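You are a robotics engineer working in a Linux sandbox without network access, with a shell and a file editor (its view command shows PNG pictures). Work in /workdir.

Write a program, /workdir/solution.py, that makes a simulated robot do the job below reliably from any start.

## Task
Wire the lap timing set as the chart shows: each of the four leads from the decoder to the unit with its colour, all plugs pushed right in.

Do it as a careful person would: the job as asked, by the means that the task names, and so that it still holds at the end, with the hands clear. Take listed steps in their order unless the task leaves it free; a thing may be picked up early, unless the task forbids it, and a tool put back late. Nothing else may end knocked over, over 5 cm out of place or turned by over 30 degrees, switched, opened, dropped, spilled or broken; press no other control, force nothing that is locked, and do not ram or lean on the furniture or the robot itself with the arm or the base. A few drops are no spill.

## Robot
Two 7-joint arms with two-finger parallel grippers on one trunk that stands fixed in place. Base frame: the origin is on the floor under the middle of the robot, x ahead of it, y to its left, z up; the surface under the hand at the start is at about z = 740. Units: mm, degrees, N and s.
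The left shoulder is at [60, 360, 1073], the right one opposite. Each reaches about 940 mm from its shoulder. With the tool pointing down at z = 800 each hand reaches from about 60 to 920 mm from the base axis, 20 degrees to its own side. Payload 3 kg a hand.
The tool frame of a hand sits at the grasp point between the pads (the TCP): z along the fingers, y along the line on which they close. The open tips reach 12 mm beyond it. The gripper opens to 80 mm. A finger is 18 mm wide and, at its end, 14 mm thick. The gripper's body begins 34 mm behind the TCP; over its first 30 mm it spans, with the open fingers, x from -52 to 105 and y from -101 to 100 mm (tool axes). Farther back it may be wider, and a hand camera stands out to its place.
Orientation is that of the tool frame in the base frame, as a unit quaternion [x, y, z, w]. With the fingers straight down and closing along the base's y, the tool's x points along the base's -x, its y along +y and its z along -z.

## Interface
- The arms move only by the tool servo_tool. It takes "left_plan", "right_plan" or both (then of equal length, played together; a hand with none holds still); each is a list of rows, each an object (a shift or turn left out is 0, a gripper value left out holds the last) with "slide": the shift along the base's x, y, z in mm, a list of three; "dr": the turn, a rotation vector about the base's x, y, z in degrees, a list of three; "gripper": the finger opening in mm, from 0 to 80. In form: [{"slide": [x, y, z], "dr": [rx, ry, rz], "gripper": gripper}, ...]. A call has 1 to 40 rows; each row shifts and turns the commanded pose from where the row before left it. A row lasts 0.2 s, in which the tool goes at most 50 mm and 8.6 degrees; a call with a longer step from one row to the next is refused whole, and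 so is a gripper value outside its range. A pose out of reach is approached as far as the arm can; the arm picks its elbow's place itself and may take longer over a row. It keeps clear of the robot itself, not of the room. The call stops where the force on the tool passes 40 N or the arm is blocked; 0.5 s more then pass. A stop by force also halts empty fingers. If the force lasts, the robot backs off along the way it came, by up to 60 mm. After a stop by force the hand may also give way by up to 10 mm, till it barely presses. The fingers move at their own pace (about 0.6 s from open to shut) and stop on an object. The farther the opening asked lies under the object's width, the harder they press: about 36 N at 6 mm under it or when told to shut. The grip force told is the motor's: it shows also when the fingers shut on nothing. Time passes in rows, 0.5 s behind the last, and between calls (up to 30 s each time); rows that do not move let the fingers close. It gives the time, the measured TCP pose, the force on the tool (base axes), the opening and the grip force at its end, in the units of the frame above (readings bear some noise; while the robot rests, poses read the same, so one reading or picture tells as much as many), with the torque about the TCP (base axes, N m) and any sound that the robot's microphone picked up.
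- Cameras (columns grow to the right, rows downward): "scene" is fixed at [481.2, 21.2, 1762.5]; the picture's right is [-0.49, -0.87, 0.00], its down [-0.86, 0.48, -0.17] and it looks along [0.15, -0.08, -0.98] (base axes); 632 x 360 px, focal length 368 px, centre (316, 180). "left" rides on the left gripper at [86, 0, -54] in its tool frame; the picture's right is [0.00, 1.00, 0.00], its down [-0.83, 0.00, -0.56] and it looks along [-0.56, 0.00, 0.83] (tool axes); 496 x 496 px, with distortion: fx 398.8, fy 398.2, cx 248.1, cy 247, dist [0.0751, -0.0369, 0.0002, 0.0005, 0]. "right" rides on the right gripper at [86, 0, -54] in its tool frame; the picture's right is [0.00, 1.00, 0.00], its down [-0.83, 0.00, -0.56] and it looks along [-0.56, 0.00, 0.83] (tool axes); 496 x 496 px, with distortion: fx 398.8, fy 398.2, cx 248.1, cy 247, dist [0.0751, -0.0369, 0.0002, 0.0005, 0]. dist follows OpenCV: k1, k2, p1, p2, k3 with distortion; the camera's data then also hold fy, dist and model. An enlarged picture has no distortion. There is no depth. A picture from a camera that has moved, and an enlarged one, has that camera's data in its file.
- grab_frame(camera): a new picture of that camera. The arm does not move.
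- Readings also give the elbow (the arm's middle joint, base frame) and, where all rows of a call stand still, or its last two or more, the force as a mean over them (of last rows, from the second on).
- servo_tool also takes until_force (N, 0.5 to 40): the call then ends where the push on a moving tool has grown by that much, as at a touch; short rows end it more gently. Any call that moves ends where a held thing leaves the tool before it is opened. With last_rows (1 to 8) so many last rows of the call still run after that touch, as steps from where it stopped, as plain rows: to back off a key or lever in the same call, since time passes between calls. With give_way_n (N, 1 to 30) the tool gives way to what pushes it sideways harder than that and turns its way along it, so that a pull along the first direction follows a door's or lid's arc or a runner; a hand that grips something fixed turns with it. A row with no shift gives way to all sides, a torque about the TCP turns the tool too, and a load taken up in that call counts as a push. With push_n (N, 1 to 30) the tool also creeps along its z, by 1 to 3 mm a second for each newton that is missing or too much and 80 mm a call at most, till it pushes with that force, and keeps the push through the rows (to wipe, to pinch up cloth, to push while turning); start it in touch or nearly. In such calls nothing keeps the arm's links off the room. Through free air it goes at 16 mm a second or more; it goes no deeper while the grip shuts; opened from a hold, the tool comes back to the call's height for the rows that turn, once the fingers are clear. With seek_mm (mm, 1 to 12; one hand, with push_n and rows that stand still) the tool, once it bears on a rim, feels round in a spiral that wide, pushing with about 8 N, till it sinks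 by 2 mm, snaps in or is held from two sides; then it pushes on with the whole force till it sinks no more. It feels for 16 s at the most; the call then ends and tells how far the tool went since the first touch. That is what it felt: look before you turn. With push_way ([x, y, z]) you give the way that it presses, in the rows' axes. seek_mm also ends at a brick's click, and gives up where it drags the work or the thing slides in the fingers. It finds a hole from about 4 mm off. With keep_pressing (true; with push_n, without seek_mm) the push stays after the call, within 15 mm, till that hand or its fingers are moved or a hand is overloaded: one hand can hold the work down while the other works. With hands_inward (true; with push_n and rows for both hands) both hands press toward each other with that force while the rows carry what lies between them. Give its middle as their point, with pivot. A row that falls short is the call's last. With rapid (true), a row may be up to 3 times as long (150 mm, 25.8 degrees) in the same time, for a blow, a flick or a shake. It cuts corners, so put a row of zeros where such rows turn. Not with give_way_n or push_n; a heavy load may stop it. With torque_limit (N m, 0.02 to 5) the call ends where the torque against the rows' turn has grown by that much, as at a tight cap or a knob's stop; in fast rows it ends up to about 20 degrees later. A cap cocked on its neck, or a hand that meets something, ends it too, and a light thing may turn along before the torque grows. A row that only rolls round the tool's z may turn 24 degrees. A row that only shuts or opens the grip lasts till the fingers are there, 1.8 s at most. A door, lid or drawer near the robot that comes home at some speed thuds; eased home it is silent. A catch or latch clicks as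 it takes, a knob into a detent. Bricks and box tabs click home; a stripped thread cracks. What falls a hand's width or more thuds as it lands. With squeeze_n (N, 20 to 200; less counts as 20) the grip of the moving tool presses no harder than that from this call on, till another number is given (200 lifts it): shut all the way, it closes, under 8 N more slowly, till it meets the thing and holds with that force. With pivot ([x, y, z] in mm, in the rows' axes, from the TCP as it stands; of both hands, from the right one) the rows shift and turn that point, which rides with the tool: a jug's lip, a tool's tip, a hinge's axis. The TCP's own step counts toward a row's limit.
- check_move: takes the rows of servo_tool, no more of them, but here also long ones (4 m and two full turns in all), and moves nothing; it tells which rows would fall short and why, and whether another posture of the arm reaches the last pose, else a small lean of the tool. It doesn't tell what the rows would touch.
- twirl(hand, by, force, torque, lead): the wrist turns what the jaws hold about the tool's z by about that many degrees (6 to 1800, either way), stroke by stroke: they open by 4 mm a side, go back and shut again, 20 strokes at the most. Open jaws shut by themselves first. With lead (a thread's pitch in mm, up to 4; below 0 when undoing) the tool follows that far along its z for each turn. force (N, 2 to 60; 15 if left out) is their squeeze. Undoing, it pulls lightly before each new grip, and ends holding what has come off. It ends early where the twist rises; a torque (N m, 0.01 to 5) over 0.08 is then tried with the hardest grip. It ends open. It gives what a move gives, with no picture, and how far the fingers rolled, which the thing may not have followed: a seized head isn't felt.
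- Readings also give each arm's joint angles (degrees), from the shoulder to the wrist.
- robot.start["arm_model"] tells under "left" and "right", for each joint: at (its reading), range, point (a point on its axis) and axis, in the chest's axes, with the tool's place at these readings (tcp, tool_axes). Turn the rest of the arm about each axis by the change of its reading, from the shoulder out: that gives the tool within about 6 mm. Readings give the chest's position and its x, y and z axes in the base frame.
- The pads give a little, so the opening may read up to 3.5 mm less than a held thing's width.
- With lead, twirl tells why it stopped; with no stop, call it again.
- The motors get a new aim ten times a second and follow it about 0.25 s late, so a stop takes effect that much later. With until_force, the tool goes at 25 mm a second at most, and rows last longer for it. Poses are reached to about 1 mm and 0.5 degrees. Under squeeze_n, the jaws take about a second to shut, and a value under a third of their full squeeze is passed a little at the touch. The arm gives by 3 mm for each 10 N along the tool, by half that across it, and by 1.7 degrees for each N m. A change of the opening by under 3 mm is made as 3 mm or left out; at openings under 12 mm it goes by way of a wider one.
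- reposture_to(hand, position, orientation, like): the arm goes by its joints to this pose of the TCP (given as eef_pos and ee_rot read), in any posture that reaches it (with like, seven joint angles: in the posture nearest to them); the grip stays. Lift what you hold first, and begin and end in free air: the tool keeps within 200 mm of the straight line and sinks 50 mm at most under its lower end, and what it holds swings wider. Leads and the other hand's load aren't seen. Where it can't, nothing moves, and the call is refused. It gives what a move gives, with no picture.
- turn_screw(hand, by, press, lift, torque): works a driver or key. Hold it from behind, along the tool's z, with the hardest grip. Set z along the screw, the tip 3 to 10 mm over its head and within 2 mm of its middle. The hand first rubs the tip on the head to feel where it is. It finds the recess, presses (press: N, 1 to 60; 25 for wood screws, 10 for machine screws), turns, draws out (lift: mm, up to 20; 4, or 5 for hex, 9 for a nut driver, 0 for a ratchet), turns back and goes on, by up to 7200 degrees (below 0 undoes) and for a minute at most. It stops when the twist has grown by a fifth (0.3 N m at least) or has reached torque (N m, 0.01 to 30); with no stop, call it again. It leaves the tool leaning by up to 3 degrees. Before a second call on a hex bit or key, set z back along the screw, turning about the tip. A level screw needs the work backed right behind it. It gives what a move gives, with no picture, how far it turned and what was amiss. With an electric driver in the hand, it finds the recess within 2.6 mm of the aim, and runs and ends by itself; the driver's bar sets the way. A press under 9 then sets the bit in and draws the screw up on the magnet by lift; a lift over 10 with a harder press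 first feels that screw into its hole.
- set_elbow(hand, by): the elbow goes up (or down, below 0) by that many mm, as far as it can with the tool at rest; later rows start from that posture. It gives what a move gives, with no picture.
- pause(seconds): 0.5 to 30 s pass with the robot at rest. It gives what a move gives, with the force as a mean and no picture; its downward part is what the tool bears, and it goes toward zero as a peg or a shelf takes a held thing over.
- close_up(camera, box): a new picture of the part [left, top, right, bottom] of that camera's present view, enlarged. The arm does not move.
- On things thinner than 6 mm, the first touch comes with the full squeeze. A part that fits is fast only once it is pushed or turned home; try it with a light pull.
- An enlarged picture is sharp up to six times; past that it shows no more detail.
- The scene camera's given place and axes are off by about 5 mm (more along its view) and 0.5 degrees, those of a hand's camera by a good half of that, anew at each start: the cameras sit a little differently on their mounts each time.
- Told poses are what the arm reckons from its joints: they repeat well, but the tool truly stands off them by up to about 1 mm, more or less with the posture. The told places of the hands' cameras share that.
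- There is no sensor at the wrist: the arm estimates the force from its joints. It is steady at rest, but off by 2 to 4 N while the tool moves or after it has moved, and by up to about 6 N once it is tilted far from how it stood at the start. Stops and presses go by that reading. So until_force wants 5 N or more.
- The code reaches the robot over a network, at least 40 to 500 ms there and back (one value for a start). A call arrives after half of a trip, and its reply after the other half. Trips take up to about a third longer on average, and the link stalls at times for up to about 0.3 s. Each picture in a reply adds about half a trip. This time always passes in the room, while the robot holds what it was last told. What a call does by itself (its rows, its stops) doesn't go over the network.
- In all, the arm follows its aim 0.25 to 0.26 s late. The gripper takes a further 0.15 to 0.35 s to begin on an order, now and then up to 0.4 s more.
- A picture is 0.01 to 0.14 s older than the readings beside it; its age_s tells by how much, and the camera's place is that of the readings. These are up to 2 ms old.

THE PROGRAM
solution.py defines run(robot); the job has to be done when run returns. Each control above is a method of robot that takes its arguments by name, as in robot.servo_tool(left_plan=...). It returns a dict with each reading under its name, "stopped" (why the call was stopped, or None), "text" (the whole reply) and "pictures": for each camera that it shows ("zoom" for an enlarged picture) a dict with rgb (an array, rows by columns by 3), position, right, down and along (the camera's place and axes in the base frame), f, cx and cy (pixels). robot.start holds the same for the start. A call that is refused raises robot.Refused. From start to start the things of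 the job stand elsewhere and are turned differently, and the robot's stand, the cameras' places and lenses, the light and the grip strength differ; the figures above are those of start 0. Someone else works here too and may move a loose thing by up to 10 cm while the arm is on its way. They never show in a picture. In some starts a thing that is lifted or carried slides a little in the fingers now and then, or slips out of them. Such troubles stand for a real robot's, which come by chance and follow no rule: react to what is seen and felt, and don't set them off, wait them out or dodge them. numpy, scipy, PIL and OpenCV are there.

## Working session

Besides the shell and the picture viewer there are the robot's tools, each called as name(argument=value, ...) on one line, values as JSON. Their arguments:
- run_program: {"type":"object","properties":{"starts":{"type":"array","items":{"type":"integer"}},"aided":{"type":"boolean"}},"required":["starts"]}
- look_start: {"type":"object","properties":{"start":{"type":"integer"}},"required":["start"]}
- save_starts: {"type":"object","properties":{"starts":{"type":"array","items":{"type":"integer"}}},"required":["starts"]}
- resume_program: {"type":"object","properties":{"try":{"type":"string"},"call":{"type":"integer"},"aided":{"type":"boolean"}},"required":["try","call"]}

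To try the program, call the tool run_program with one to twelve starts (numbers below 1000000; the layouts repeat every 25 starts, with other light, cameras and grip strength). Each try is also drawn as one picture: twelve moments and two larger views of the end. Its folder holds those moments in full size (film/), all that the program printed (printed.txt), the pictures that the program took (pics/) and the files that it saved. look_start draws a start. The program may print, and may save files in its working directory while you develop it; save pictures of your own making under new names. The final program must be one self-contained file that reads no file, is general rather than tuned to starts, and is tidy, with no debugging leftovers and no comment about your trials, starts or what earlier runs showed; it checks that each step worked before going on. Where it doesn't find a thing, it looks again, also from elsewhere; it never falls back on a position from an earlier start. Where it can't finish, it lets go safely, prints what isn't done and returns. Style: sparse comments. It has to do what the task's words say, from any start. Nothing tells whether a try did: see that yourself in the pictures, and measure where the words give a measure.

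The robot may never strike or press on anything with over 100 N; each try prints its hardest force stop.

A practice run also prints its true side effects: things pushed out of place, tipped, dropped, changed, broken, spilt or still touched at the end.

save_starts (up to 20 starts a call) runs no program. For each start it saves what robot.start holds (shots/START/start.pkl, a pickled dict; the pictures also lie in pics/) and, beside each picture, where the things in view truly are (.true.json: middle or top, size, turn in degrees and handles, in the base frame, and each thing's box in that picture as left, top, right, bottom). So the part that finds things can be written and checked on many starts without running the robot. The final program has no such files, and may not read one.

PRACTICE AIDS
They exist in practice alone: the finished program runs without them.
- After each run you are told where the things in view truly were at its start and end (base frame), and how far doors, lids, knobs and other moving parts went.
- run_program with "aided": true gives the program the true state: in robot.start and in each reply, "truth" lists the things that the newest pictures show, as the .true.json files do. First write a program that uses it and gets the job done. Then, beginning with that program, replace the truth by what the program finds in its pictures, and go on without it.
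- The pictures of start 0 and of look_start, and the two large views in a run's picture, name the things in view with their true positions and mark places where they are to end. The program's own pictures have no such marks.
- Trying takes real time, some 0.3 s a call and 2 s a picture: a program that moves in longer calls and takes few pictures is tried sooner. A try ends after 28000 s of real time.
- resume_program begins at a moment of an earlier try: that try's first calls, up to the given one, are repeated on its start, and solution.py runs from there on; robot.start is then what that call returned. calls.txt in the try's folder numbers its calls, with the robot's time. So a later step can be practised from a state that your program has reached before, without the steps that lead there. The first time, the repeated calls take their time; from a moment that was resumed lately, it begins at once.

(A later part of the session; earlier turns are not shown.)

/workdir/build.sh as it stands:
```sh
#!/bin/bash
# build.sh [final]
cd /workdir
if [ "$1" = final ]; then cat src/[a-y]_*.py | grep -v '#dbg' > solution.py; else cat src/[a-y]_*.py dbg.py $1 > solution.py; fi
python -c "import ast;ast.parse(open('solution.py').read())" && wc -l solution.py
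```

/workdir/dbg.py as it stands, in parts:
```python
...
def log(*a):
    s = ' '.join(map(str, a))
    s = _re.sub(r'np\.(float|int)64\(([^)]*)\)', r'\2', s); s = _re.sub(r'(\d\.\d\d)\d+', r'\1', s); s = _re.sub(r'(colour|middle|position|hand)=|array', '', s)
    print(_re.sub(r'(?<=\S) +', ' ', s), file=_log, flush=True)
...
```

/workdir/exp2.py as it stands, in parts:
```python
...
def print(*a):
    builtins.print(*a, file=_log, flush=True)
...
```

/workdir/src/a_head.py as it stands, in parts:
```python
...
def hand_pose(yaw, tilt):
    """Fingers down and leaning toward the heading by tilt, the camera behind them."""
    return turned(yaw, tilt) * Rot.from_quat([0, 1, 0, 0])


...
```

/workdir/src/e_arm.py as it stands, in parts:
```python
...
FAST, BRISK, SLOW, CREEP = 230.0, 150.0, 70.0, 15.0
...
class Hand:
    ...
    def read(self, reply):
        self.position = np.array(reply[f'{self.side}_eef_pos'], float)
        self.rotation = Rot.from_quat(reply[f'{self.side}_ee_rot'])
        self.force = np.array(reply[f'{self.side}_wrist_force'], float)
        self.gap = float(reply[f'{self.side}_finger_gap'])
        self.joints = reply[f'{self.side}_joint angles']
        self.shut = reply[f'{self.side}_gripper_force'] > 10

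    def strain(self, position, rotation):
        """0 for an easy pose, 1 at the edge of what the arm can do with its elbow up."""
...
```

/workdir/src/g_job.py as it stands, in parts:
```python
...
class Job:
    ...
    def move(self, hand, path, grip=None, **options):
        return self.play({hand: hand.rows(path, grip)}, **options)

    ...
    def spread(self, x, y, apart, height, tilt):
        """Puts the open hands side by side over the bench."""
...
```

```bash
cd /workdir; cat src/b_see.py src/c_map.py
```

```text
# ---------------------------------------------------------------- seeing

class View:
    """A picture with its camera, and how strongly each pixel shows each lead's colour."""

    def __init__(self, picture, position, axes, gains):
        self.position, self.axes = np.asarray(position, float), np.asarray(axes, float)
        self.focal = np.array([picture['f'], picture.get('fy', picture['f'])], float)
        self.centre = np.array([picture['cx'], picture['cy']], float)
        self.dist = np.asarray(picture.get('dist', np.zeros(5)), float)
        self.rgb = picture['rgb'].astype(np.float32) * np.float32(gains)
        self.size = np.array(self.rgb.shape[1::-1])
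        hsv = cv2.cvtColor(cv2.GaussianBlur(self.rgb, (0, 0), 0.6) / 255, cv2.COLOR_RGB2HSV)
        hue = (hsv[..., 0] + 60) % 360 - 60
        vivid = hsv[..., 1] * hsv[..., 2] / (hsv[..., 2] + 0.04)
        self.colour = {c: np.where((hue > lo) & (hue < hi), vivid, 0).astype(np.float32)
                       for c, (lo, hi) in HUES.items()}
        self.cover = {}
        for colour, strength in self.colour.items():
            full = np.clip(cv2.dilate(strength, np.ones((5, 5))), 0.32, 0.7)
            self.cover[colour] = np.clip((strength / full - 0.5) / 0.5 + 0.5, 0, 1)

    def project(self, points):
        q = (np.asarray(points, float) - self.position) @ self.axes.T
        n = q[..., :2] / np.maximum(q[..., 2:], 1.0)
        r2 = np.minimum((n ** 2).sum(-1, keepdims=True), 1.0)
        return n * (1 + self.dist[0] * r2 + self.dist[1] * r2 ** 2) * self.focal + self.centre

    def rays(self, pixels):
        seen = (np.asarray(pixels, float) - self.centre) / self.focal
        n = seen
        for _ in range(4):
            r2 = (n ** 2).sum(-1, keepdims=True)
            n = seen / (1 + self.dist[0] * r2 + self.dist[1] * r2 ** 2)
        return n @ self.axes[:2] + self.axes[2]

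    def meet(self, pixels, point, normal=UP):
        """Where the pixels' rays meet a plane."""
        rays = self.rays(pixels)
        return self.position + rays * (((point - self.position) @ normal) / (rays @ normal))[..., None]

    def shows(self, points, margin=3):
        uv = self.project(points)
        return ((uv > margin) & (uv < self.size - margin)).all(-1)

    def sample(self, image, points):
        uv = self.project(points).astype(np.float32)
        return cv2.remap(image, uv[..., 0], uv[..., 1], cv2.INTER_LINEAR)


def white_gains(picture):
    """Channel gains that make the bench, which fills most of the picture, neutral."""
    grey = np.median(picture['rgb'][:picture['rgb'].shape[0] // 2].reshape(-1, 3), axis=0)
    return grey.mean() / grey


def fit_mount(pictures, gap):
    """Finds the TCP in camera axes and the camera's roll from the outlines of the open pads."""
    bright = np.max([p['rgb'].max(2) for p in pictures], axis=0)
    bright = cv2.GaussianBlur(np.log(bright + 12.0), (0, 0), 0.8)
    view = View(pictures[0], np.zeros(3), np.eye(3), np.ones(3))
    points, ahead, sides = [], [], []
    for side in (1, -1):
        outline = ((PAD + [0, gap / 2, 0]) * [1, side, 1]) @ MOUNT.T
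        for a, b in zip(outline, np.roll(outline, -1, 0)):
            count = max(1, int(np.linalg.norm((b - a)[:2]) / 0.8))
            for share in (np.arange(count) + 0.5) / count:
                points.append(a + (b - a) * share)
                ahead.append(a + (b - a) * (share + 0.01))
                sides.append(side)
    points = np.array(points)
    along = view.project(np.array(ahead) + TCP_IN_CAMERA) - view.project(points + TCP_IN_CAMERA)
    outward = np.c_[-along[:, 1], along[:, 0]] * (sides / np.linalg.norm(along, axis=1))[:, None]

    def cost(x, width):
        c, s = np.cos(x[3] / 50), np.sin(x[3] / 50)
        uv = view.project((points + TCP_IN_CAMERA + x[:3]) @ np.array([[c, s, 0], [-s, c, 0], [0, 0, 1]]))
        outer, inner = (map_coordinates(bright, (uv + k * width * outward).T[::-1], order=1, mode='nearest')
                        for k in (1, -1))
        return -np.tanh(outer - inner).mean()

    grid = itertools.product(np.arange(-8, 8.1), np.arange(-8, 8.1), np.arange(-10, 10.1, 2.5), [0])
    x = min(map(np.array, grid), key=lambda g: cost(g, 3))
    for width in (2.5, 1.0):
        simplex = x + np.vstack([np.zeros(4), 0.5 * np.eye(4)])
        x = minimize(cost, x, args=(width,), method='Nelder-Mead',
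                     options={'initial_simplex': simplex, 'xatol': 0.01}).x
    return TCP_IN_CAMERA + x[:3], Rot.from_rotvec([0, 0, x[3] / 50]).as_matrix()


def find_labels(view):
    """The coloured labels under the sockets, as (colour, middle)."""
    found = []
    for colour, strength in view.colour.items():
        mask = cv2.morphologyEx((strength > 0.2).astype(np.uint8), cv2.MORPH_CLOSE, np.ones((3, 5)))
        for outline in cv2.findContours(mask, cv2.RETR_EXTERNAL, cv2.CHAIN_APPROX_NONE)[0]:
            pixels = outline[:, 0].astype(float)
            if len(pixels) < 24 or pixels.min() < 2 or (pixels > view.size - 3).any():
                continue
            if view.rays(pixels)[:, 2].max() > -0.2:
                continue
            rough = view.meet(pixels.mean(0), UP * (TABLE + LABEL_Z))
            flat = view.meet(pixels, rough, heading(0))
            low, high = flat.min(0), flat.max(0)
            width, height = (high - low)[1:]
            filled = cv2.contourArea(cv2.convexHull(flat[:, 1:].astype(np.float32))) / max(width * height, 1)
            if 27 < width < 39 and 7.5 < height < 18 and filled > 0.72:
                found.append((colour, view.meet(view.project((low + high) / 2), UP * (TABLE + LABEL_Z))))
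    return found


def rounded_box(half, radius):
    bevel = radius * np.array([[0, 1, 1], [1, 0, 1], [1, 1, 0], [0.3, 0.3, 1], [0.3, 1, 0.3], [1, 0.3, 0.3]])
    return np.array([(half - b) * s for b in bevel for s in itertools.product((1, -1), repeat=3)])


def cone(x0, r0, x1, r1):
    ring = np.linspace(0, 2 * np.pi, 8, endpoint=False)
    return np.vstack([np.c_[np.full(8, x), r * np.cos(ring), r * np.sin(ring)] for x, r in ((x0, r0), (x1, r1))])


BODY_SHAPE = rounded_box(BODY, 1.5)
BOOT_SHAPE = cone(-BODY[0], 4.1, -BODY[0] - BOOT, 2.8)
CORD_SHAPE = cone(-BODY[0] - BOOT, 2.0, -BODY[0] - BOOT - 7, 2.0)
MARK_SHAPE = np.array([[x, y, BODY[2]] for x in (3.0, 13.0) for y in (-2.0, 2.0)])


def outside(corners, points):
    """How far the points lie outside the flat convex hull of the corners; below 0 inside."""
    hull = corners[cv2.convexHull(np.float32(corners[:, :2]), returnPoints=False)[:, 0], :2]
    edges = np.roll(hull, -1, 0) - hull
    normals = np.c_[edges[:, 1], -edges[:, 0]] / (norm(edges)[:, None] + 1e-9)
    return (points[..., :2] @ normals.T - (hull * normals).sum(1)).max(-1)


def fit_outline(view, colour, place, x, shapes, blurs, prior=lambda x: []):
    """Fits place(x) = (middle, rotation) so that the shapes cover the colour. Gives x and the misfit."""
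    def distance(x, pixels, parts=shapes):
        middle, rotation = place(x)
        frame = rotation.as_matrix()
        return np.min([outside(view.project(middle + part @ frame.T), pixels) for part in parts], axis=0)

    scale = view.focal[0] / ((place(x)[0] - view.position) @ view.axes[2])
    misfit = 1.0
    for blur in blurs:
        soft = max(blur * scale, 0.45)
        middle, rotation = place(x)
        corners = view.project(middle + rotation.apply(np.vstack(shapes)))
        band = max(4 * soft, 2.5 * scale)
        low = np.maximum(corners.min(0) - band, 0).astype(int)
        high = np.minimum(corners.max(0) + band + 1, view.size).astype(int)
        if (high - low).min() < 8:
            return x, 1.0
        step = max(1, int(1.5 * soft))
        pixels = np.mgrid[low[0]:high[0]:step, low[1]:high[1]:step].reshape(2, -1).T
        pixels = pixels[np.abs(distance(x, pixels)) < band]
        hidden = sum(s[pixels[:, 1], pixels[:, 0]] > 0.35 for c, s in view.colour.items() if c != colour) > 0
        skip = hidden & (distance(x, pixels) < 0)
        if colour == 'blue':
            skip |= distance(x, pixels, [MARK_SHAPE]) < 0.7 * scale
        pixels = pixels[~skip]
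        if len(pixels) < 30:
            return x, 1.0
        shown = view.cover[colour][pixels[:, 1], pixels[:, 0]]

        def residuals(x):
            cover = 0.5 - 0.5 * np.tanh(distance(x, pixels) / (1.5 * soft))
            return np.r_[(cover - shown) * 30 / np.sqrt(len(pixels)), prior(x)]

        x = x + least_squares(lambda d: residuals(x + d - 10), np.full(len(x), 10.0), diff_step=0.004,
                              max_nfev=10, xtol=1e-3, ftol=1e-4).x - 10
        misfit = np.sum(residuals(x)[:len(pixels)] ** 2) / 900 * band / (2.5 * scale)
    return x, misfit


@dataclass(eq=False)
class Plug:
    """A plug that lies on the bench; roll is 0 with its upper face up."""
    colour: str
    middle: np.ndarray
    yaw: float
    roll: float = 0.0
    misfit: float = 0.0

    def boot(self):
        return self.middle - (BODY[0] + BOOT) * heading(self.yaw)


def fit_lying(view, colour, middle, yaws, rolls=(0.0,)):
    def placer(roll):
        height = TABLE + (BODY[1] if roll % 180 else BODY[2])
        return lambda x: (np.array([x[0], x[1], height]), turned(3 * x[2], 0, roll))

    def boot_shown(x):
        middle, rotation = placer(0)(x)
        spots = np.mgrid[-26:-18:5j, -1.5:1.5:3j, 0:0:1j].reshape(3, -1).T
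        return view.sample(view.cover[colour], (middle + rotation.apply(spots))[None]).mean()

    shapes = [BODY_SHAPE, BOOT_SHAPE, CORD_SHAPE]
    starts = [np.array([middle[0], middle[1], yaw / 3]) for yaw in yaws]
    x, _ = min((fit_outline(view, colour, placer(0), s, shapes[:1], (1.2, 0.5)) for s in starts), key=lambda f: f[1])
    x = max((x, x + [0, 0, 60]), key=boot_shown)
    fits = [(roll, *fit_outline(view, colour, placer(roll), x, shapes, (0.5, 0.2))) for roll in rolls]
    roll, x, misfit = min(fits, key=lambda f: f[2])
    middle, rotation = placer(roll)(x)
    mark = middle + rotation.apply([[ahead, 0, BODY[2]] for ahead in range(5, 11)])
    if colour == 'blue' and roll == 0 and view.sample(view.cover[colour], mark[None]).mean() > 0.8:
        roll = 180.0
    return Plug(colour, middle, wrap(3 * x[2]), roll, misfit)


def bench_grid(low, high, z, step=1.0):
    x, y = np.mgrid[low[0]:high[0]:step, low[1]:high[1]:step]
    return np.dstack([x, y, np.full(x.shape, z)])


def find_plugs(view, colour, grid, allowed, rolls=(0.0,)):
    """The plugs of a colour that lie on the allowed part of a 1 mm grid."""
    def closed(mask, size):
        return cv2.morphologyEx(mask, cv2.MORPH_CLOSE, cv2.getStructuringElement(cv2.MORPH_ELLIPSE, (size, size)))

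    shown = {c: np.uint8((view.sample(strength, grid) > 0.2) & allowed) for c, strength in view.colour.items()}
    crossing = np.max([shown[c] for c in others(colour)], axis=0)
    mask = closed(shown[colour] | crossing & closed(shown[colour], 17), 6)
    depth = cv2.distanceTransform(mask, cv2.DIST_L2, 5)
    plugs = []
    for _ in range(4):
        peak = np.unravel_index(depth.argmax(), depth.shape)
        if depth[peak] < 5.5:
            break
        around = norm(grid - grid[peak]) < 17
        core = grid[around & (depth > 3.5)][:, :2]
        axis = np.linalg.eigh(np.cov(core.T))[1][:, 1]
        yaw = np.degrees(np.arctan2(axis[1], axis[0]))
        plug = fit_lying(view, colour, core.mean(0), [yaw], rolls)
        if plug.misfit > 0.06:
            other = fit_lying(view, colour, core.mean(0), yaw + np.array([45, 90, 135]), rolls)
            plug = min(plug, other, key=lambda p: p.misfit)
        depth[around] = 0
        if plug.misfit < 0.2 and all(np.linalg.norm(plug.middle - p.middle) > 12 for p in plugs):
            plugs.append(plug)
            local = (grid - plug.middle) @ turned(plug.yaw).as_matrix()
            depth[(np.abs(local[..., 0] + 5) < 22) & (np.abs(local[..., 1]) < 11)] = 0
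    return plugs


def resampled(line, step):
    run = np.r_[0, np.cumsum(np.linalg.norm(np.diff(line, axis=0), axis=1))]
    at = np.linspace(0, run[-1], max(2, round(run[-1] / step) + 1))
    return np.column_stack([np.interp(at, run, line[:, k]) for k in range(line.shape[1])])


class Map:
    """The bench from above, in cells of 2 mm: where each colour shows."""
    CELL = 2.0

    def __init__(self, views, low, high):
        self.low = np.array(low[:2], float)
        self.grid = bench_grid(low, high, TABLE + 3, self.CELL)
        far = [np.where(v.shows(self.grid), np.abs(self.grid[..., 1] - v.position[1]), np.inf) for v in views]
        near = [np.isfinite(f) & (f <= np.min(far, axis=0) + 24) for f in far]
        self.shown, self.distance = {}, {}
        for colour in HUES:
            strength = np.max([v.sample(v.colour[colour], self.grid) * n for v, n in zip(views, near)], axis=0)
            shown = cv2.morphologyEx(strength, cv2.MORPH_TOPHAT, np.ones((17, 17))) > 0.16
            _, parts, stats, _ = cv2.connectedComponentsWithStats(np.uint8(shown))
            self.shown[colour] = shown & (stats[parts, cv2.CC_STAT_AREA] >= 6)
            free = cv2.distanceTransform(np.uint8(~self.shown[colour]), cv2.DIST_L2, 5)
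            self.distance[colour] = np.minimum(free, 500) * self.CELL

    def cells(self, points):
        cells = np.round((np.asarray(points)[..., :2] - self.low) / self.CELL).astype(int)
        return tuple(np.moveaxis(np.clip(cells, 0, np.array(self.grid.shape[:2]) - 1), -1, 0))

    def room(self, points, colours):
        """How far the points lie from anything of these colours."""
        cells = self.cells(points)
        return np.min([self.distance[c][cells] for c in colours], axis=0)

    def trace(self, colour, start, end):
        """The cord between two places, as points CORD_STEP apart."""
        depth = cv2.distanceTransform(np.uint8(self.shown[colour]), cv2.DIST_L2, 3)
        crossed = cv2.dilate(np.uint8(sum(self.shown.values())), np.ones((3, 3)))
        cost = np.where(depth > 0, 1 + 0.5 / np.maximum(depth, 1), np.where(crossed, 6.0, 30.0))
        index = np.arange(cost.size).reshape(cost.shape)
        pairs = [(index[:-1], index[1:], 1.0), (index[:, :-1], index[:, 1:], 1.0),
                 (index[:-1, :-1], index[1:, 1:], 1.41), (index[:-1, 1:], index[1:, :-1], 1.41)]
        a, b = (np.concatenate([pair[k].ravel() for pair in pairs]) for k in (0, 1))
        length = np.concatenate([np.full(pair[0].size, pair[2]) for pair in pairs])
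        graph = csr_matrix((length * (cost.flat[a] + cost.flat[b]), (a, b)), shape=(cost.size,) * 2)
        ends = [index[self.cells(start)], index[self.cells(end)]]
        costs, before = dijkstra(graph, False, ends, True)
        places = self.grid.reshape(-1, 3)

        def way(k, cell):
            cells = [cell]
            while before[k, cells[-1]] >= 0:
                cells.append(before[k, cells[-1]])
            return cells

        path = way(1, ends[0])
        if len(path) * self.CELL < 0.7 * CORD:
            # A short cut over another lead: go by way of the farthest bit of this colour.
            spread = sum(np.linalg.norm(places - places[e], axis=1) for e in ends)
            via = np.argmax(spread * (self.shown[colour].ravel() & (costs.sum(0) < 4 * CORD)))
            path = way(0, via)[::-1] + way(1, via)
        return resampled(gaussian_filter1d(places[path], 2, axis=0, mode='nearest'), CORD_STEP)

    def hidden_by(self, colour, cord):
        """For each other colour, how many mm of this cord it covers."""
        fine = resampled(cord, 1.0)
        hidden = self.room(fine, [colour]) > 0
        return {c: int((hidden & (self.room(fine, [c]) == 0)).sum()) for c in others(colour)}
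```

```bash
cd /workdir; cat src/d_near.py dbg.py; cat rep.py; ls runs | tail -20
```

```text
@dataclass(eq=False)
class Socket:
    """filled: it has a plug; home: that snapped in; firm: it was pressed last; shown: the last look agreed."""
    colour: str
    point: np.ndarray
    yaw: float
    on_decoder: bool
    filled: bool = False
    home: bool = False
    firm: bool = False
    shown: bool = False

    def __post_init__(self):
        self.inward, self.left = heading(self.yaw), heading(self.yaw + 90)

    def __str__(self):
        return f"{self.colour} socket of the {'decoder' if self.on_decoder else 'unit'}"

    def seat(self):
        """The middle of a plug that is home."""
        return self.point - BODY[0] * self.inward

    def lean(self):
        """The hand's tilt at this socket, and how far behind the plug's middle the TCP has to be."""
        return (30.0, 11.0) if not self.on_decoder and UNITS[self.colour][1] > DECODER[1] else (24.0, 7.0)

    def shows_plug(self, view):
        top = np.mgrid[-8:1:2, -5:6:5, 6:7].reshape(3, -1).T @ np.array([self.inward, self.left, UP])
        return (view.sample(view.colour[self.colour], (self.point + top)[None]) > 0.15).mean() > 0.3


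def sockets_from(sightings):
    """The eight sockets from the labels in several pictures; none unless they make up the whole set."""
    everything = [(colour, point) for labels in sightings for colour, point in labels]
    if len(everything) < 8:
        return []
    face = np.median([point[0] for _, point in everything])
    rows = [np.array([p for _, p in labels if abs(p[0] - face) < 25]).reshape(-1, 3) for labels in sightings]
    offsets = np.vstack([row - row.mean(0) for row in rows if len(row)])
    slope = offsets[:, 0] @ offsets[:, 1] / (offsets[:, 1] @ offsets[:, 1] + 1)
    origin = np.vstack(rows).mean(0)
    places = {colour: [] for colour in HUES}
    for colour, point in everything:
        if abs(point[0] - face) < 25:
            same = [group for group in places[colour] if abs(group[0] - point[1]) < 15]
            (same[0] if same else places[colour]).append(point[1] if same else [point[1]])
    if any(len(groups) != 2 for groups in places.values()):
        return []
    pairs = {colour: sorted(map(np.mean, groups), reverse=True) for colour, groups in places.items()}
    decoder = min(itertools.product(*pairs.values()), key=np.ptp)
    return [Socket(colour, np.array([origin[0] + slope * (y - origin[1]), y, TABLE + SOCKET_Z]),
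                   -np.degrees(slope), y in decoder) for colour, pair in pairs.items() for y in pair]


def fit_socket(view, socket, reach=5.0):
    """The middle of the socket's dark mouth, and how clearly it showed."""
    across, high = HOLE[socket.colour]
    if socket.colour in ROUND:
        angle = np.linspace(0, 2 * np.pi, 32, endpoint=False)
        normals = np.c_[np.cos(angle), np.sin(angle)]
        rim = normals * across
    else:
        run = np.linspace(-0.8, 0.8, 10)
        rim = np.vstack([np.c_[run * across, np.full(10, s * high)] for s in (1, -1)]
                        + [np.c_[np.full(10, s * across), run * high] for s in (1, -1)])
        normals = np.repeat([[0, 1], [0, -1], [1, 0], [-1, 0]], 10, axis=0)
    plane = np.array([socket.left, UP])
    bright = cv2.GaussianBlur(np.log(view.rgb.mean(2) + 15), (0, 0), 1.2)

    def best(around, span, step, width):
        shifts = around + np.mgrid[-span:span + 0.01:step, -span:span + 0.01:step].reshape(2, -1).T
        outer, inner = (view.sample(bright, socket.point + (shifts[:, None] + rim + k * width * normals) @ plane)
                        for k in (1, -1))
        score = np.tanh(3 * (outer - inner)).mean(1)
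        top = score > score.max() - 0.03
        top &= norm(shifts - shifts[score.argmax()]) < 1
        return shifts[top].mean(0), score.max()

    shift, _ = best(np.zeros(2), reach, 0.2, 0.45)
    shift, score = best(shift, 0.6, 0.05, 0.4)
    return socket.point + shift @ plane, score


def fit_held(view, socket, middle, roll):
    """How far the held plug has risen from middle, and how far its tip has tilted up; zeros if that is unclear."""
    def place(x):
        return middle + 2 * x[0] * socket.inward + x[1] * socket.left + x[2] * UP, turned(socket.yaw, 2 * x[3], roll)

    x, misfit = fit_outline(view, socket.colour, place, np.zeros(4), [BODY_SHAPE], (1.5, 0.6, 0.25, 0.1),
                            prior=lambda x: [0.1 * x[0], 0.25 * x[3]])
    log('fit', x * [2, 1, 1, 2], misfit)  #dbg
    ray = middle - view.position
    return (x[2] - 2 * x[0] * ray[2] / (ray @ socket.inward), 2 * x[3]) if misfit < 0.125 else (0.0, 0.0)


def find_cord(view, colour, point, yaw):
    """The middle of the cord that runs near this point along yaw, or None."""
    across = np.arange(-14, 14.1, 0.25)
    spots = level(point, TABLE + 2) + across[:, None, None] * heading(yaw + 90) + np.arange(-4, 5)[:, None] * heading(yaw)
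    profile = gaussian_filter1d(view.sample(view.cover[colour], spots).mean(1), 5)
    best = np.argmax(profile - 0.01 * np.abs(across))
    return spots[best, 4] if profile[best] > 0.4 else None


import time as _time, pickle as _pickle, re as _re
np.set_printoptions(precision=1, suppress=True, linewidth=250)
_log = open('log.txt', 'w'); _n = [0]
Hand.__repr__ = lambda h: h.side
def log(*a):
    s = ' '.join(map(str, a))
    s = _re.sub(r'np\.(float|int)64\(([^)]*)\)', r'\2', s); s = _re.sub(r'(\d\.\d\d)\d+', r'\1', s); s = _re.sub(r'(colour|middle|position|hand)=|array', '', s)
    print(_re.sub(r'(?<=\S) +', ' ', s), file=_log, flush=True)
def log_reply(job, plans, r):
    h = next(iter(plans))
    ex = [l[:150] for l in r['text'].split('\n') if not l.startswith(('left_', 'right_', 'chest', 'time', 'left joints', 'right joints', 'stops so'))]
    log('  t%.1f' % r['time'], h.side[0], h.position, 'F', h.force, 'g', h.gap, r[h.side + '_gripper_force'], 'j', [round(j) for j in r[h.side + '_joint angles']], 'ely', round(r['left_elbow'][1]), ex or '')
def keep_survey(job, views):
    V = [(dict(rgb=cv2.imencode('.png', np.uint8(np.round(v.rgb / np.float32(h.gains))))[1], f=v.focal[0], fy=v.focal[1], cx=v.centre[0], cy=v.centre[1], dist=v.dist), v.position, v.axes, h.gains) for v, h in zip(views, job.hands * 3)]
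    _pickle.dump(dict(start={k: v for k, v in job.robot.start.items() if k != 'pictures'}, sockets=[(s.colour, s.point, s.yaw, s.on_decoder, bool(s.filled), bool(s.home)) for s in job.sockets], views=V), open('survey%02d.pkl' % _n[0], 'wb'))
def log_scene(job):
    sc = job.scene; m = sc.map
    BGR = {'red': (0, 0, 220), 'yellow': (0, 190, 230), 'green': (0, 170, 0), 'blue': (220, 80, 0)}
    log('scene %d' % _n[0], ' | '.join('%s %s %s L%s u%s' % (c[0], ''.join('H' if s.home else 'f' if s.filled else '-' for s in l.sockets), ' '.join('(%d,%d,%d,%.2f%s)' % (*p.middle[:2], p.yaw, p.misfit, '!' * bool(p.roll)) for p in l.plugs), len(l.cord) * 4 - 4, ''.join(u[0] for u in l.under)) for c, l in sc.leads.items() if l.empty_sockets() or not all(s.home for s in l.sockets)))
    im = np.full(m.grid.shape, 255, np.uint8)
    for c, l in sc.leads.items():
        im[m.shown[c]] = BGR[c]
    im = np.ascontiguousarray(im[::-1, ::-1])[:, 40:-40].copy()
    cv2.imwrite('map%02d.png' % _n[0], im); _n[0] += 1
# rep.py RUN [starts]: one line per run; maps sheet to v/a.png for the given starts
import sys, glob, re, cv2, numpy as np
run = sys.argv[1]
for d in sorted(glob.glob(f'runs/{run}_start*'), key=lambda d: int(d.split('start')[1])):
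    s = ''
    for l in open(d + '/log.txt'):
        if l.startswith('== '):
            w = l.split(); c = re.search('red|yellow|green|blue', l).group()[0]
            s += ' ' + {'seat': c.upper(), 'tow': 't' + c + ('^' if '85' in w[-1] else ''), 'relay': 'r' + c, 'press': 'p' + c}.get(w[1], w[1] + c)
        if l.startswith('!!'): s += '[' + l[10:].strip()[:45] + ']'
        if 'out of reach' in l: s += '{reach}'
        if 'pop' in l: s += '{pop}'
        if l.startswith('depth') and 'False' in l: s += '{nosnap}'
    print(d.split('start')[1] + ':' + s, '=>', open(d + '/printed.txt').read().strip().split('\n')[-1][:12])
T = []
for k in sys.argv[2:]:
    k, _, rng = k.partition(':'); F = sorted(glob.glob(f'runs/{run}_start{k}/map*.png'))
    if rng: a, b = map(int, rng.split('-')); F = F[a:b + 1]
    for f in F:
        im = cv2.resize(cv2.imread(f), (300, 154), interpolation=cv2.INTER_AREA)
        cv2.putText(im, k + ':' + f[-6:-4], (3, 148), 0, 0.45, (0, 0, 0), 1); cv2.rectangle(im, (0, 0), (300, 154), (0, 0, 0), 1); T.append(im)
if T:
    while len(T) % 5: T.append(T[0] * 0 + 255)
    cv2.imwrite('v/a.png', np.vstack([np.hstack(T[i:i + 5]) for i in range(0, len(T), 5)]))
019_start104
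019_start105
019_start106
019_start107
019_start108
019_start111
019_start112
019_start113
020_start109
020_start110
020_start111
020_start114
020_start115
020_start116
020_start117
020_start118
020_start119
020_start122
020_start123
020_start124
```

```bash
cd /workdir; python rep.py 020; python rep.py 019; grep -n -B6 -A2 'MISHAP' runs/020_start124/log.txt | cut -c1-260 | head -60
```

```text
109: tr G G rb B B Y Y R R pg pb pb pg pr py py pr => All four lea
110: tb Y Y rr R R G[the plug did not enter the green socket of th] G G B B pg pb pb pg pr py py pr => All four lea
111: tb Y Y tg^ tb tb^ rr R R G G B B pg pb pb pg pr py py pr => All four lea
114: tr G G rb B B Y Y R R pg pb pb pg pr py py pr => All four lea
115: tr G G B B Y Y R R pg pb pb pg pr py py pr => All four lea
116: tr G[the plug did not enter the green socket of th] G G rb B B Y Y R R pg pb pb pg pr py py pr => All four lea
117: tr G G B B Y Y R R pg pb pb pg pr py py pr => All four lea
118: tr^ G G B{nosnap}[the plug did not enter the blue socket of the] B B Y Y R rr rr R pg pb pb pg pr py py pr => All four lea
119: ty^ tb rr R tb R G G B B Y Y pg pb pb pg pr py py pr => All four lea
122: tb^ Y Y rr R R G G rb B rb rb B{nosnap} pg pb pb pg pr py py pr pb => All four lea
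123: tr^ G G B B Y{nosnap} py Y rr rr rr rr R rr R pg pb pb pg pr py py pr => All four lea
124: tr G G ty ty B B R R Y Y{reach}{reach}{reach}[the right hand fell short] Y{reach}{reach}{reach}[the right hand fell short] Y{reach}{reach}{reach}[the right hand fell short] ry Y pg pb pb pg pr py py pr => All four lea
100: tr rg G G ty^ rb B B R R Y Y => All four lea
101: tr G G ty^ rb B B Y Y R R => All four lea
102: tb Y Y R[stopped in row 6 (left hand): the held thing ] R R{nosnap}[the plug did not enter the red socket of the ] R{nosnap}[the plug did not enter the red socket of the ] R rg G G rb B B => All four lea
103: tg tb rr rr R R Y Y G G rb B B => All four lea
104: tr G G ty^ rb B B Y Y R R => All four lea
105: tr B B Y[stopped in row 6 (left hand): the held thing ] Y Y R R G G => All four lea
106: tr G G tb^[the blue cord was missed] B B Y Y R R => All four lea
107: tb Y Y rr R R G G B B => All four lea
108: tr G G ty^ rb B B Y Y rr R R => All four lea
111: tb rr R tg^ R Y Y G G B B{nosnap} rb[the blue cord was missed] rb[the blue cord was missed] rb[something is in the way of the blue cord] rb B{nosnap}[the plug did not enter the blue socket of the] B{nosnap} rb{pop} pr{pop} pr pr{pop} pr{pop} pr pr py py py py py py py py pg pg{pop} pr{pop} pg{pop} pr{pop} pg{pop} pb pb pb pb rg G B{nosnap}[the plug did not enter the blue socket of the] => Not done: re
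112: tr G G B B Y Y R R => All four lea
113: tg tb R R Y Y G G B B => All four lea
202-scene 10 y -H (542,211,94,0.07) L388 u
203-plan [('y', 0.0, None)]
204-== seat Plug('yellow', ([542.8, 211.6, 746.5]), yaw=94.52, roll=0.0, misfit=0.06) yellow socket of the unit [763.1 49.4 780. ] right
205-  t342.6 r [534.3 103.1 937.2] F [-0.3 0.9 0.2] g 27.0 0.0 j [32, 35, 17, 89, -16, 69, -20] ely 389 ['right hand out of reach, approached as far as the arm can: row 14 (row 14: the arm would meet the other arm; short by 35.0 mm and 6.0 degrees)']
206-  t343.6 r [534.7 103.6 937.1] F [0.6 0.1 0.9] g 27.0 0.1 j [32, 35, 17, 88, -16, 69, -21] ely 389 ['right hand out of reach, approached as far as the arm can: row 1 (row 1: the arm would meet the other arm; short by 13.0 mm and 3.0 degrees)']
207-  t344.7 r [534.8 103.5 937. ] F [0.6 0.3 0.6] g 27.0 0.0 j [32, 35, 17, 88, -16, 69, -21] ely 389 ['right hand out of reach, approached as far as the arm can: row 1 (row 1: the arm would meet the other arm; short by 13.0 mm and 3.0 degrees)']
208:!! MISHAP the right hand fell short
209-  t348.5 l [ 499.5 87.7 1151.2] F [ 1.5 -2.4 -0.8] g 79.9 0.0 j [40, 5, -14, 99, 11, 96, 26] ely 306 
210-scene 11 y -H (543,211,94,0.06) L388 u
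211-plan [('y', 0.0, None)]
212-== seat Plug('yellow', ([543. , 211.7, 746.5]), yaw=94.42, roll=0.0, misfit=0.06) yellow socket of the unit [763.1 49.4 780. ] right
213-  t356.6 r [533.3 101.9 937.7] F [ 0. -0.6 1.1] g 27.0 0.1 j [31, 34, 18, 89, -16, 69, -20] ely 389 ['right hand out of reach, approached as far as the arm can: row 14 (row 14: the arm would meet the other arm; short by 35.0 mm and 6.0 degrees)']
214-  t357.6 r [533. 103.2 936.9] F [ 0.5 -0.9 1. ] g 27.0 0.1 j [31, 35, 18, 89, -16, 69, -20] ely 390 ['right hand out of reach, approached as far as the arm can: row 1 (row 1: the arm would meet the other arm; short by 13.0 mm and 3.0 degrees)']
215-  t358.7 r [532.9 103.1 937. ] F [ 0.4 -1. 1. ] g 27.0 0.1 j [31, 35, 18, 89, -16, 69, -20] ely 390 ['right hand out of reach, approached as far as the arm can: row 1 (row 1: the arm would meet the other arm; short by 13.0 mm and 3.0 degrees)']
216:!! MISHAP the right hand fell short
217-  t361.7 l [ 499.8 86.1 1149.3] F [-0.2 -3.3 1. ] g 79.9 0.0 j [41, 5, -14, 98, 11, 96, 26] ely 304 
218-scene 12 y -H (543,211,94,0.07) L388 u
219-plan [('y', 0.0, None)]
220-== seat Plug('yellow', ([543.3, 212. , 746.5]), yaw=94.22, roll=0.0, misfit=0.07) yellow socket of the unit [763.1 49.4 780. ] right
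221-  t369.3 r [533.7 103.2 936.8] F [ 0.7 -0.2 0.5] g 27.3 0.0 j [32, 34, 17, 89, -16, 68, -20] ely 391 ['right hand out of reach, approached as far as the arm can: row 14 (row 14: the arm would meet the other arm; short by 35.0 mm and 6.0 degrees)']
222-  t370.3 r [533.9 103.1 937.1] F [ 0.7 -0.1 0.5] g 27.3 0.1 j [32, 34, 17, 89, -15, 68, -20] ely 391 ['right hand out of reach, approached as far as the arm can: row 1 (row 1: the arm would meet the other arm; short by 13.0 mm and 3.0 degrees)']
223-  t371.3 r [533.9 103.1 937.1] F [ 0.6 -0.1 0.3] g 27.3 0.0 j [32, 34, 17, 89, -15, 68, -20] ely 391 ['right hand out of reach, approached as far as the arm can: row 1 (row 1: the arm would meet the other arm; short by 13.0 mm and 3.0 degrees)']
224:!! MISHAP the right hand fell short
225-  t375.1 l [ 500.2 85.7 1150.4] F [ 0.4 -4.3 0.7] g 79.9 0.0 j [40, 5, -13, 98, 11, 96, 26] ely 304 
226-scene 13 y -H (542,211,94,0.07) L388 u
```

```bash
cd /workdir; grep -h '^sockets' runs/020_start*/log.txt | python -c "
import sys,re
for l in sys.stdin:
    ys=[float(m[1]) for m in re.findall(r'\(\[\s*([\d.]+)\s*,\s*(-?[\d.]+)\s*,\s*780\.\s*\]\), True',l)]
    print(round(sum(ys)/max(1,len(ys))),end=' ')
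"; cat > exp_park.py <<'E'
def run(robot):
    job = Job(robot)
    job.centre[1] = -100
    job.spread(500, -100, 190, 410, -22)
    for side in (0, 1):
        hand, other = job.hands[1 - side], job.hands[side]
        s = other.sign
        for name, park, tilt in (('now', (500, 290, 1120), -10), ('hi', (500, 290, 1300), -10), ('hi+out', (500, 400, 1300), -10), ('out', (500, 400, 1120), -10), ('back', (400, 400, 1250), -10), ('back2', (420, 290, 1300), -10)):
            job.move(hand, [(np.array([500, -200 * s, 1150.]), hand_pose(0, -22), FAST)])
            job.move(other, [(np.array(park, float) * [1, s, 1], hand_pose(0, tilt), FAST)])
            out = []
            for p, yaw in (((542, 211, 880), 94), ((542, 211, 760), 94), ((542, 211, 880), 0), ((450, 200, 880), 60), ((620, 280, 880), 60), ((620, 280, 760), 100), ((400, 100, 1000), 0), ((500, 150, 1000), 30)):
                p = np.array(p, float) * [1, s, 1]
                rows = hand.rows([(p, hand_pose(yaw * s, -8), 245)])
                r = robot.check_move(**{hand.side + '_plan': rows})
                t = r['text']
                out.append('X' if 'other arm' in t else 's' if 'short' in t and 'no row' not in t.lower() else '.')
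                last = t
            print(other.side, name, ''.join(out), other.position.round(), [round(j) for j in other.joints], [round(float(hand.strain(np.array(p, float) * [1, s, 1], hand_pose(yaw * s, -8))), 1) for p, yaw in (((542, 211, 880), 94), ((450, 200, 880), 60), ((620, 280, 880), 60))])
        job.spread(500, -100, 190, 410, -22)
    print(last[:600])
E
./build.sh exp_park.py
```

```text
-4 46 43 -4 -4 95 -5 -104 -5 -6 -4 -105 1365 solution.py
```

run_program(starts=[124])

```text
start 124: the program ran to its end; ended at 66 s after 123 calls; force stops 0; side effects: none; picture: runs/021_start124/film.png
truly, at the start (base frame, mm): red lead middle [605.0, -172.0, 743.0]; red plug middle [720.0, -140.0, 746.0], turned -91.0 degrees; red plug middle [718.0, -210.0, 746.0], turned -91.0 degrees; yellow lead middle [519.0, 173.0, 743.0]; yellow plug middle [638.0, 175.0, 746.0], turned -106.0 degrees; yellow plug middle [621.0, 103.0, 747.0], turned -110.0 degrees; blue lead middle [576.0, 66.0, 743.0]; blue plug middle [688.0, 22.0, 746.0], turned -129.0 degrees; blue plug middle [645.0, -33.0, 746.0], turned -128.0 degrees; green lead middle [584.0, -449.0, 743.0]; green plug middle [659.0, -357.0, 746.0], turned -56.0 degrees; green plug middle [697.0, -416.0, 746.0], turned -56.0 degrees
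truly, at the end (base frame, mm): red lead middle [605.0, -172.0, 743.0]; red plug middle [720.0, -140.0, 746.0], turned -91.0 degrees; red plug middle [718.0, -210.0, 746.0], turned -91.0 degrees; yellow lead middle [519.0, 173.0, 743.0]; yellow plug middle [638.0, 175.0, 746.0], turned -106.0 degrees; yellow plug middle [621.0, 103.0, 747.0], turned -110.0 degrees; blue lead middle [576.0, 66.0, 743.0]; blue plug middle [688.0, 22.0, 746.0], turned -129.0 degrees; blue plug middle [645.0, -33.0, 746.0], turned -128.0 degrees; green lead middle [584.0, -449.0, 743.0]; green plug middle [659.0, -357.0, 746.0], turned -56.0 degrees; green plug middle [697.0, -416.0, 746.0], turned -56.0 degrees
left now X..XXs.X [ 500.  290. 1120.] [16, -13, -7, 124, 0, 79, 9] [0.9, 0.8, 1.7]
left hi ....ss.. [ 500.  290. 1300.] [16, -11, -7, 96, 1, 105, 10] [0.9, 0.8, 1.7]
left hi+out ....ss.. [ 499.  400. 1300.] [11, -12, -13, 96, -3, 106, -2] [0.9, 0.8, 1.7]
left out ....ss.. [ 501.  401. 1120.] [10, -14, -13, 125, -4, 79, -2] [0.9, 0.8, 1.7]
left back ....ss.. [ 400.  400. 1250.] [11, -32, -12, 121, -6, 100, 1] [0.9, 0.8, 1.7]
left back2 ....ss.. [ 420.  290. 1300.] [14, -25, -3, 108, 0, 106, 12] [0.9, 0.8, 1.7]
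right now X..XXs.X [ 500. -290. 1120.] [1, -14, 7, 125, 3, 79, 7] [0.9, 0.8, 1.7]
right hi ....ss.. [ 500. -290. 1300.] [1, -11, 6, 96, 2, 105, 8] [0.9, 0.8, 1.7]
right hi+out ....ss.. [ 500. -401. 1300.] [-4, -11, -1, 96, -1, 106, -5] [0.9, 0.8, 1.7]
right out ....ss.. [ 500. -400. 1120.] [-4, -14, -1, 125, -1, 79, -4] [0.9, 0.8, 1.7]
right back ....ss.. [ 400. -400. 1250.] [-4, -31, -2, 121, -2, 100, -6] [0.9, 0.8, 1.7]
right back2 ....ss.. [ 419. -290. 1300.] [0, -25, 8, 108, 4, 106, 7] [0.9, 0.8, 1.7]
every row is in reach
```

```bash
cd /workdir; python - <<'E'
import glob,re
rows=[]
for d in sorted(glob.glob('runs/019_start*')+glob.glob('runs/020_start*')):
    L=open(d+'/log.txt').read().split('\n')
    cur=None
    for i,l in enumerate(L):
        if l.startswith('== seat'):
            cur=re.search(r'(red|yellow|green|blue) socket of the (\w+)',l).groups()
        if l.startswith('fit'):
            nums=[float(x) for x in re.findall(r'-?\d+\.?\d*',l)]
            held=[float(x) for x in re.findall(r'-?\d+\.?\d*',L[i+1])]
            j=i+2;n=0;res=''
            while j<len(L) and not L[j].startswith(('depth','put down','==')):
                n+=L[j].startswith('  t'); res+='S' if 'seek' in L[j] or 'felt' in L[j] or 'first touch' in L[j] else ''; j+=1
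            rows.append((cur,d[5:],nums,held[:2],held[-1],n,res,L[j][:30]))
for r in sorted(rows):
    if r[0][0]=='blue' and r[0][1]=='unit' or r[6] or 'False' in r[7] or abs(r[3][1])>4: print(*r)
print(len(rows))
E
```

```text
('blue', 'decoder') 020_start122 [-0.9, 0.0, -0.0, 2.0, 0.09] [-0.2, 2.02] 0.99 6  depth 6.40 home False
('blue', 'unit') 020_start109 [0.1, 0.1, 1.9, 12.7, 0.14] [0.0, 0.0] 0.98 6  depth 13.76 home True
('blue', 'unit') 020_start110 [-2.5, 0.1, 2.4, 13.5, 0.14] [0.0, 0.0] 0.98 5  depth 12.68 home True
('blue', 'unit') 020_start111 [-4.3, 0.5, 2.5, 6.6, 0.17] [0.0, 0.0] 0.92 5  depth 12.93 home True
('blue', 'unit') 020_start114 [-10.3, 0.7, 3.2, 9.1, 0.2] [0.0, 0.0] 0.99 5  depth 12.45 home True
('blue', 'unit') 020_start115 [-8.5, 0.6, 1.2, 3.0, 0.16] [0.0, 0.0] 0.76 6  depth 12.35 home True
('blue', 'unit') 020_start116 [-1.2, 0.2, 1.3, 15.0, 0.18] [0.0, 0.0] 0.99 5  depth 11.27 home True
('blue', 'unit') 020_start117 [-28.7, -2.2, 6.0, -1.7, 0.25] [0.0, 0.0] 0.73 6  depth 14.27 home True
('blue', 'unit') 020_start118 [-2.2, 0.2, 0.6, 1.3, 0.12] [0.0, 0.0] 0.99 6  depth 11.87 home True
('blue', 'unit') 020_start118 [3.0, 0.2, 1.0, 5.8, 0.1] [1.26, 5.81] 0.79 8 S depth 5.73 home False
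('blue', 'unit') 020_start119 [-3.3, 0.4, 2.2, 10.1, 0.17] [0.0, 0.0] 0.99 5  depth 11.80 home True
('blue', 'unit') 020_start122 [-5.0, 0.5, 1.1, 1.2, 0.16] [0.0, 0.0] 0.76 6  depth 12.29 home True
('blue', 'unit') 020_start123 [-5.0, 0.3, 2.1, 7.5, 0.19] [0.0, 0.0] 0.99 8  depth 12.70 home True
('blue', 'unit') 020_start124 [-2.6, 0.2, 1.9, 9.1, 0.15] [0.0, 0.0] 0.92 6  depth 13.60 home True
('green', 'decoder') 020_start122 [1.6, 0.1, -1.4, -8.1, 0.08] [-1.11, -8.09] 0.99 8 S depth 10.30 home True
('green', 'unit') 020_start110 [1.5, -0.0, -6.5, 23.0, 0.04] [-6.15, 22.97] 0.98 1  put down Plug('green', ([ 675.
('green', 'unit') 020_start116 [2.2, 0.1, -3.3, 18.8, 0.08] [-2.79, 18.84] 0.98 1  put down Plug('green', ([ 676.
('green', 'unit') 020_start118 [1.3, 0.0, 0.1, 4.1, 0.05] [0.33, 4.12] 0.99 4  depth 7.07 home True
('red', 'unit') 020_start116 [1.4, 0.0, -0.0, 6.9, 0.1] [0.28, 6.86] 0.98 9 S depth 9.57 home True
('red', 'unit') 020_start122 [0.1, 0.1, 0.1, 4.2, 0.1] [0.11, 4.2] 0.99 7  depth 9.46 home True
('yellow', 'decoder') 020_start123 [0.4, -0.1, -0.6, 2.4, 0.07] [-0.56, 2.42] 0.99 5  depth 10.35 home False
99
```

```bash
cd /workdir; awk '/depth 6.40/{f=NR} {a[NR]=$0} END{for(i=f-12;i<=NR;i++) print a[i]}' runs/020_start122/log.txt | sed -e 's/ j \[[^]]*\] ely [0-9]*//' | cut -c1-200 | grep -v 'g 2[45]\.[0-9] 0\.[01] $' | head -70
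```

```text
  t462.0 r [530. 97.8 756.5] F [1.6 1.9 0.3] g 27.4 0.0 
  t463.5 r [530.1 97.8 756.6] F [1.5 2. 0.3] g 15.2 29.1 
  t468.8 r [714.6 -65.3 778.3] F [ 0.8 0. -0.2] g 15.2 28.6 
fit [-0.9 0. -0. 2. ] 0.09
held -0.20 2.02 socket [0. 0.7 0. ] 0.99
  t470.9 r [726. -65.4 789.5] F [ 1.4 -0.4 -0.2] g 15.2 28.9 
  t472.0 r [725.9 -65.5 789.4] F [ 1. 0.1 -0.3] g 15.2 29.7 
  t473.1 r [724.4 -64.9 789.2] F [1.1 0.4 0.5] g 15.2 28.6 
touch at [731.3 -65.2 789.4]
  t475.0 r [735. -65. 790.2] F [-7.3 -2.2 1.8] g 15.2 29.3 
  t476.3 r [737.5 -65. 790.3] F [-15.6 -3.3 3.8] g 15.2 28.8 
  t477.4 r [737.7 -65. 790.4] F [-21.8 -2.4 4.8] g 15.2 29.3 
depth 6.40 home False
  t478.4 r [737.9 -65. 790.3] F [-9.9 -0.8 1.7] g 15.2 29.2 
  t484.4 l [ 500.3 185.7 1149.8] F [-1. 0.1 1. ] g 79.8 0.1 
scene 14 b fH L404 u
== press green socket of the unit right
  t497.8 r [ 741.5 -275.3 788.5] F [-0.7 0.2 -0.3] g 15.2 29.3 
  t499.2 r [ 741.8 -275.2 788.7] F [-22.6 -1.3 4.7] g 15.2 29.0 
  t500.4 r [ 741.9 -275.2 788.8] F [-27.9 -1.2 4.5] g 15.2 28.2 
  t501.5 r [ 741.8 -275.2 788.7] F [-11.3 0.6 -0.4] g 15.2 29.2 
== press blue socket of the unit right
  t511.2 r [ 737.4 -169.6 789.4] F [ 0.4 -0.7 0.6] g 15.2 28.9 
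  t512.7 r [ 737.7 -169.6 789.7] F [-23.9 -3.7 5.6] g 15.2 28.5 
  t513.8 r [ 737.6 -169.6 789.6] F [-12.1 -2.9 2.9] g 15.2 28.5 
== press blue socket of the decoder right
  t524.0 r [741.9 -65.6 789.1] F [0.9 0.4 1.2] g 15.2 29.3 
  t525.6 r [743.5 -65.3 789.2] F [-15.2 -3.4 4.3] g 15.2 29.0 
  t526.9 r [744.6 -64.9 789.2] F [-21.5 -2.6 5.6] g 15.2 29.3 
  t528.0 r [744.7 -64.9 789.1] F [-10.9 -1.1 3.2] g 15.2 29.3 
== press green socket of the decoder right
  t537.9 r [741.6 -25.4 789.1] F [1.1 0. 0.6] g 15.2 29.0 
  t539.4 r [742. -25. 789.4] F [-20.9 -4.6 5.5] g 15.2 28.6 
  t540.5 r [742.1 -25. 789.5] F [-25.1 -3.5 4.6] g 15.2 29.2 
  t541.6 r [742. -25.1 789.4] F [-10.4 -1.3 1.4] g 15.2 28.3 
== press red socket of the decoder left
  t549.1 l [742.1 14.6 805. ] F [-1.3 -1.1 0.3] g 25.5 0.2 
  t552.7 l [741.1 14.9 788.5] F [-0.6 0.1 0.9] g 15.2 28.9 
  t554.2 l [741.3 14.6 788.7] F [-25.6 6.7 5.7] g 15.2 29.5 
  t555.3 l [741.3 14.7 788.6] F [-12.6 2.5 3.2] g 15.2 29.0 
== press yellow socket of the decoder left
  t564.9 l [741.6 55.1 789.7] F [ 0. -1.6 1. ] g 15.2 28.6 
  t566.4 l [741.8 54.8 789.8] F [-24.6 3.4 6.5] g 15.2 29.4 
  t567.5 l [741.8 54.9 789.7] F [-11.8 -0.1 3.8] g 15.2 28.8 
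== press yellow socket of the unit left
  t578.8 l [738.4 150.3 789.2] F [-0.8 -0.3 0. ] g 15.2 29.2 
  t580.3 l [738.6 150. 789.3] F [-21.9 1.9 4. ] g 15.2 28.6 
  t581.4 l [738.7 149.8 789.3] F [-26.8 1.6 3.8] g 15.2 28.9 
  t582.5 l [738.7 149.8 789.2] F [-12.3 0.4 0.5] g 15.2 29.0 
== press red socket of the unit left
  t586.8 l [746.1 249.6 851. ] F [-0.9 -0.1 0.6] g 25.1 0.2 
  t592.3 l [741.6 249.8 789.2] F [-1.1 -0.3 1.1] g 15.2 28.9 
  t593.9 l [742. 249.5 789.5] F [-22.7 0.7 6.1] g 15.2 28.4 
  t594.9 l [742.1 249.5 789.7] F [-28.4 0. 6.1] g 15.2 29.0 
  t596.0 l [742. 249.5 789.5] F [-9.6 -1.4 1.3] g 15.2 28.7 
  t602.0 l [ 503.5 184.5 1150.7] F [-1. 0.3 1.7] g 79.8 0.0 
reposture right [33.7, -2.7, -15.9, 107.5, 6.0, 96.1, 17.6] [ 499.6 -196.1 1150. ]
scene 15 b fH L400 u
== press blue socket of the decoder right
  t616.6 r [741.6 -64.7 789.1] F [1.1 0.7 0.1] g 15.2 28.6 
  t618.1 r [745.1 -64.9 789.2] F [-11.2 -1.6 1.9] g 15.2 28.5 ['heard: snap']
  t619.4 r [745.4 -64.9 789.3] F [-22.5 -2.9 5.2] g 15.2 29.2 
  t620.5 r [745.4 -64.9 789.2] F [-11.1 -1.7 2.3] g 15.2 29.3 
  t626.6 l [ 499.7 185.1 1149.7] F [-0.1 0.7 1.5] g 79.8 0.2 
scene 16 
  t632.8 l [ 500.5 183. 1150.5] F [-1.4 1.1 2.4] g 79.8 0.0 
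```

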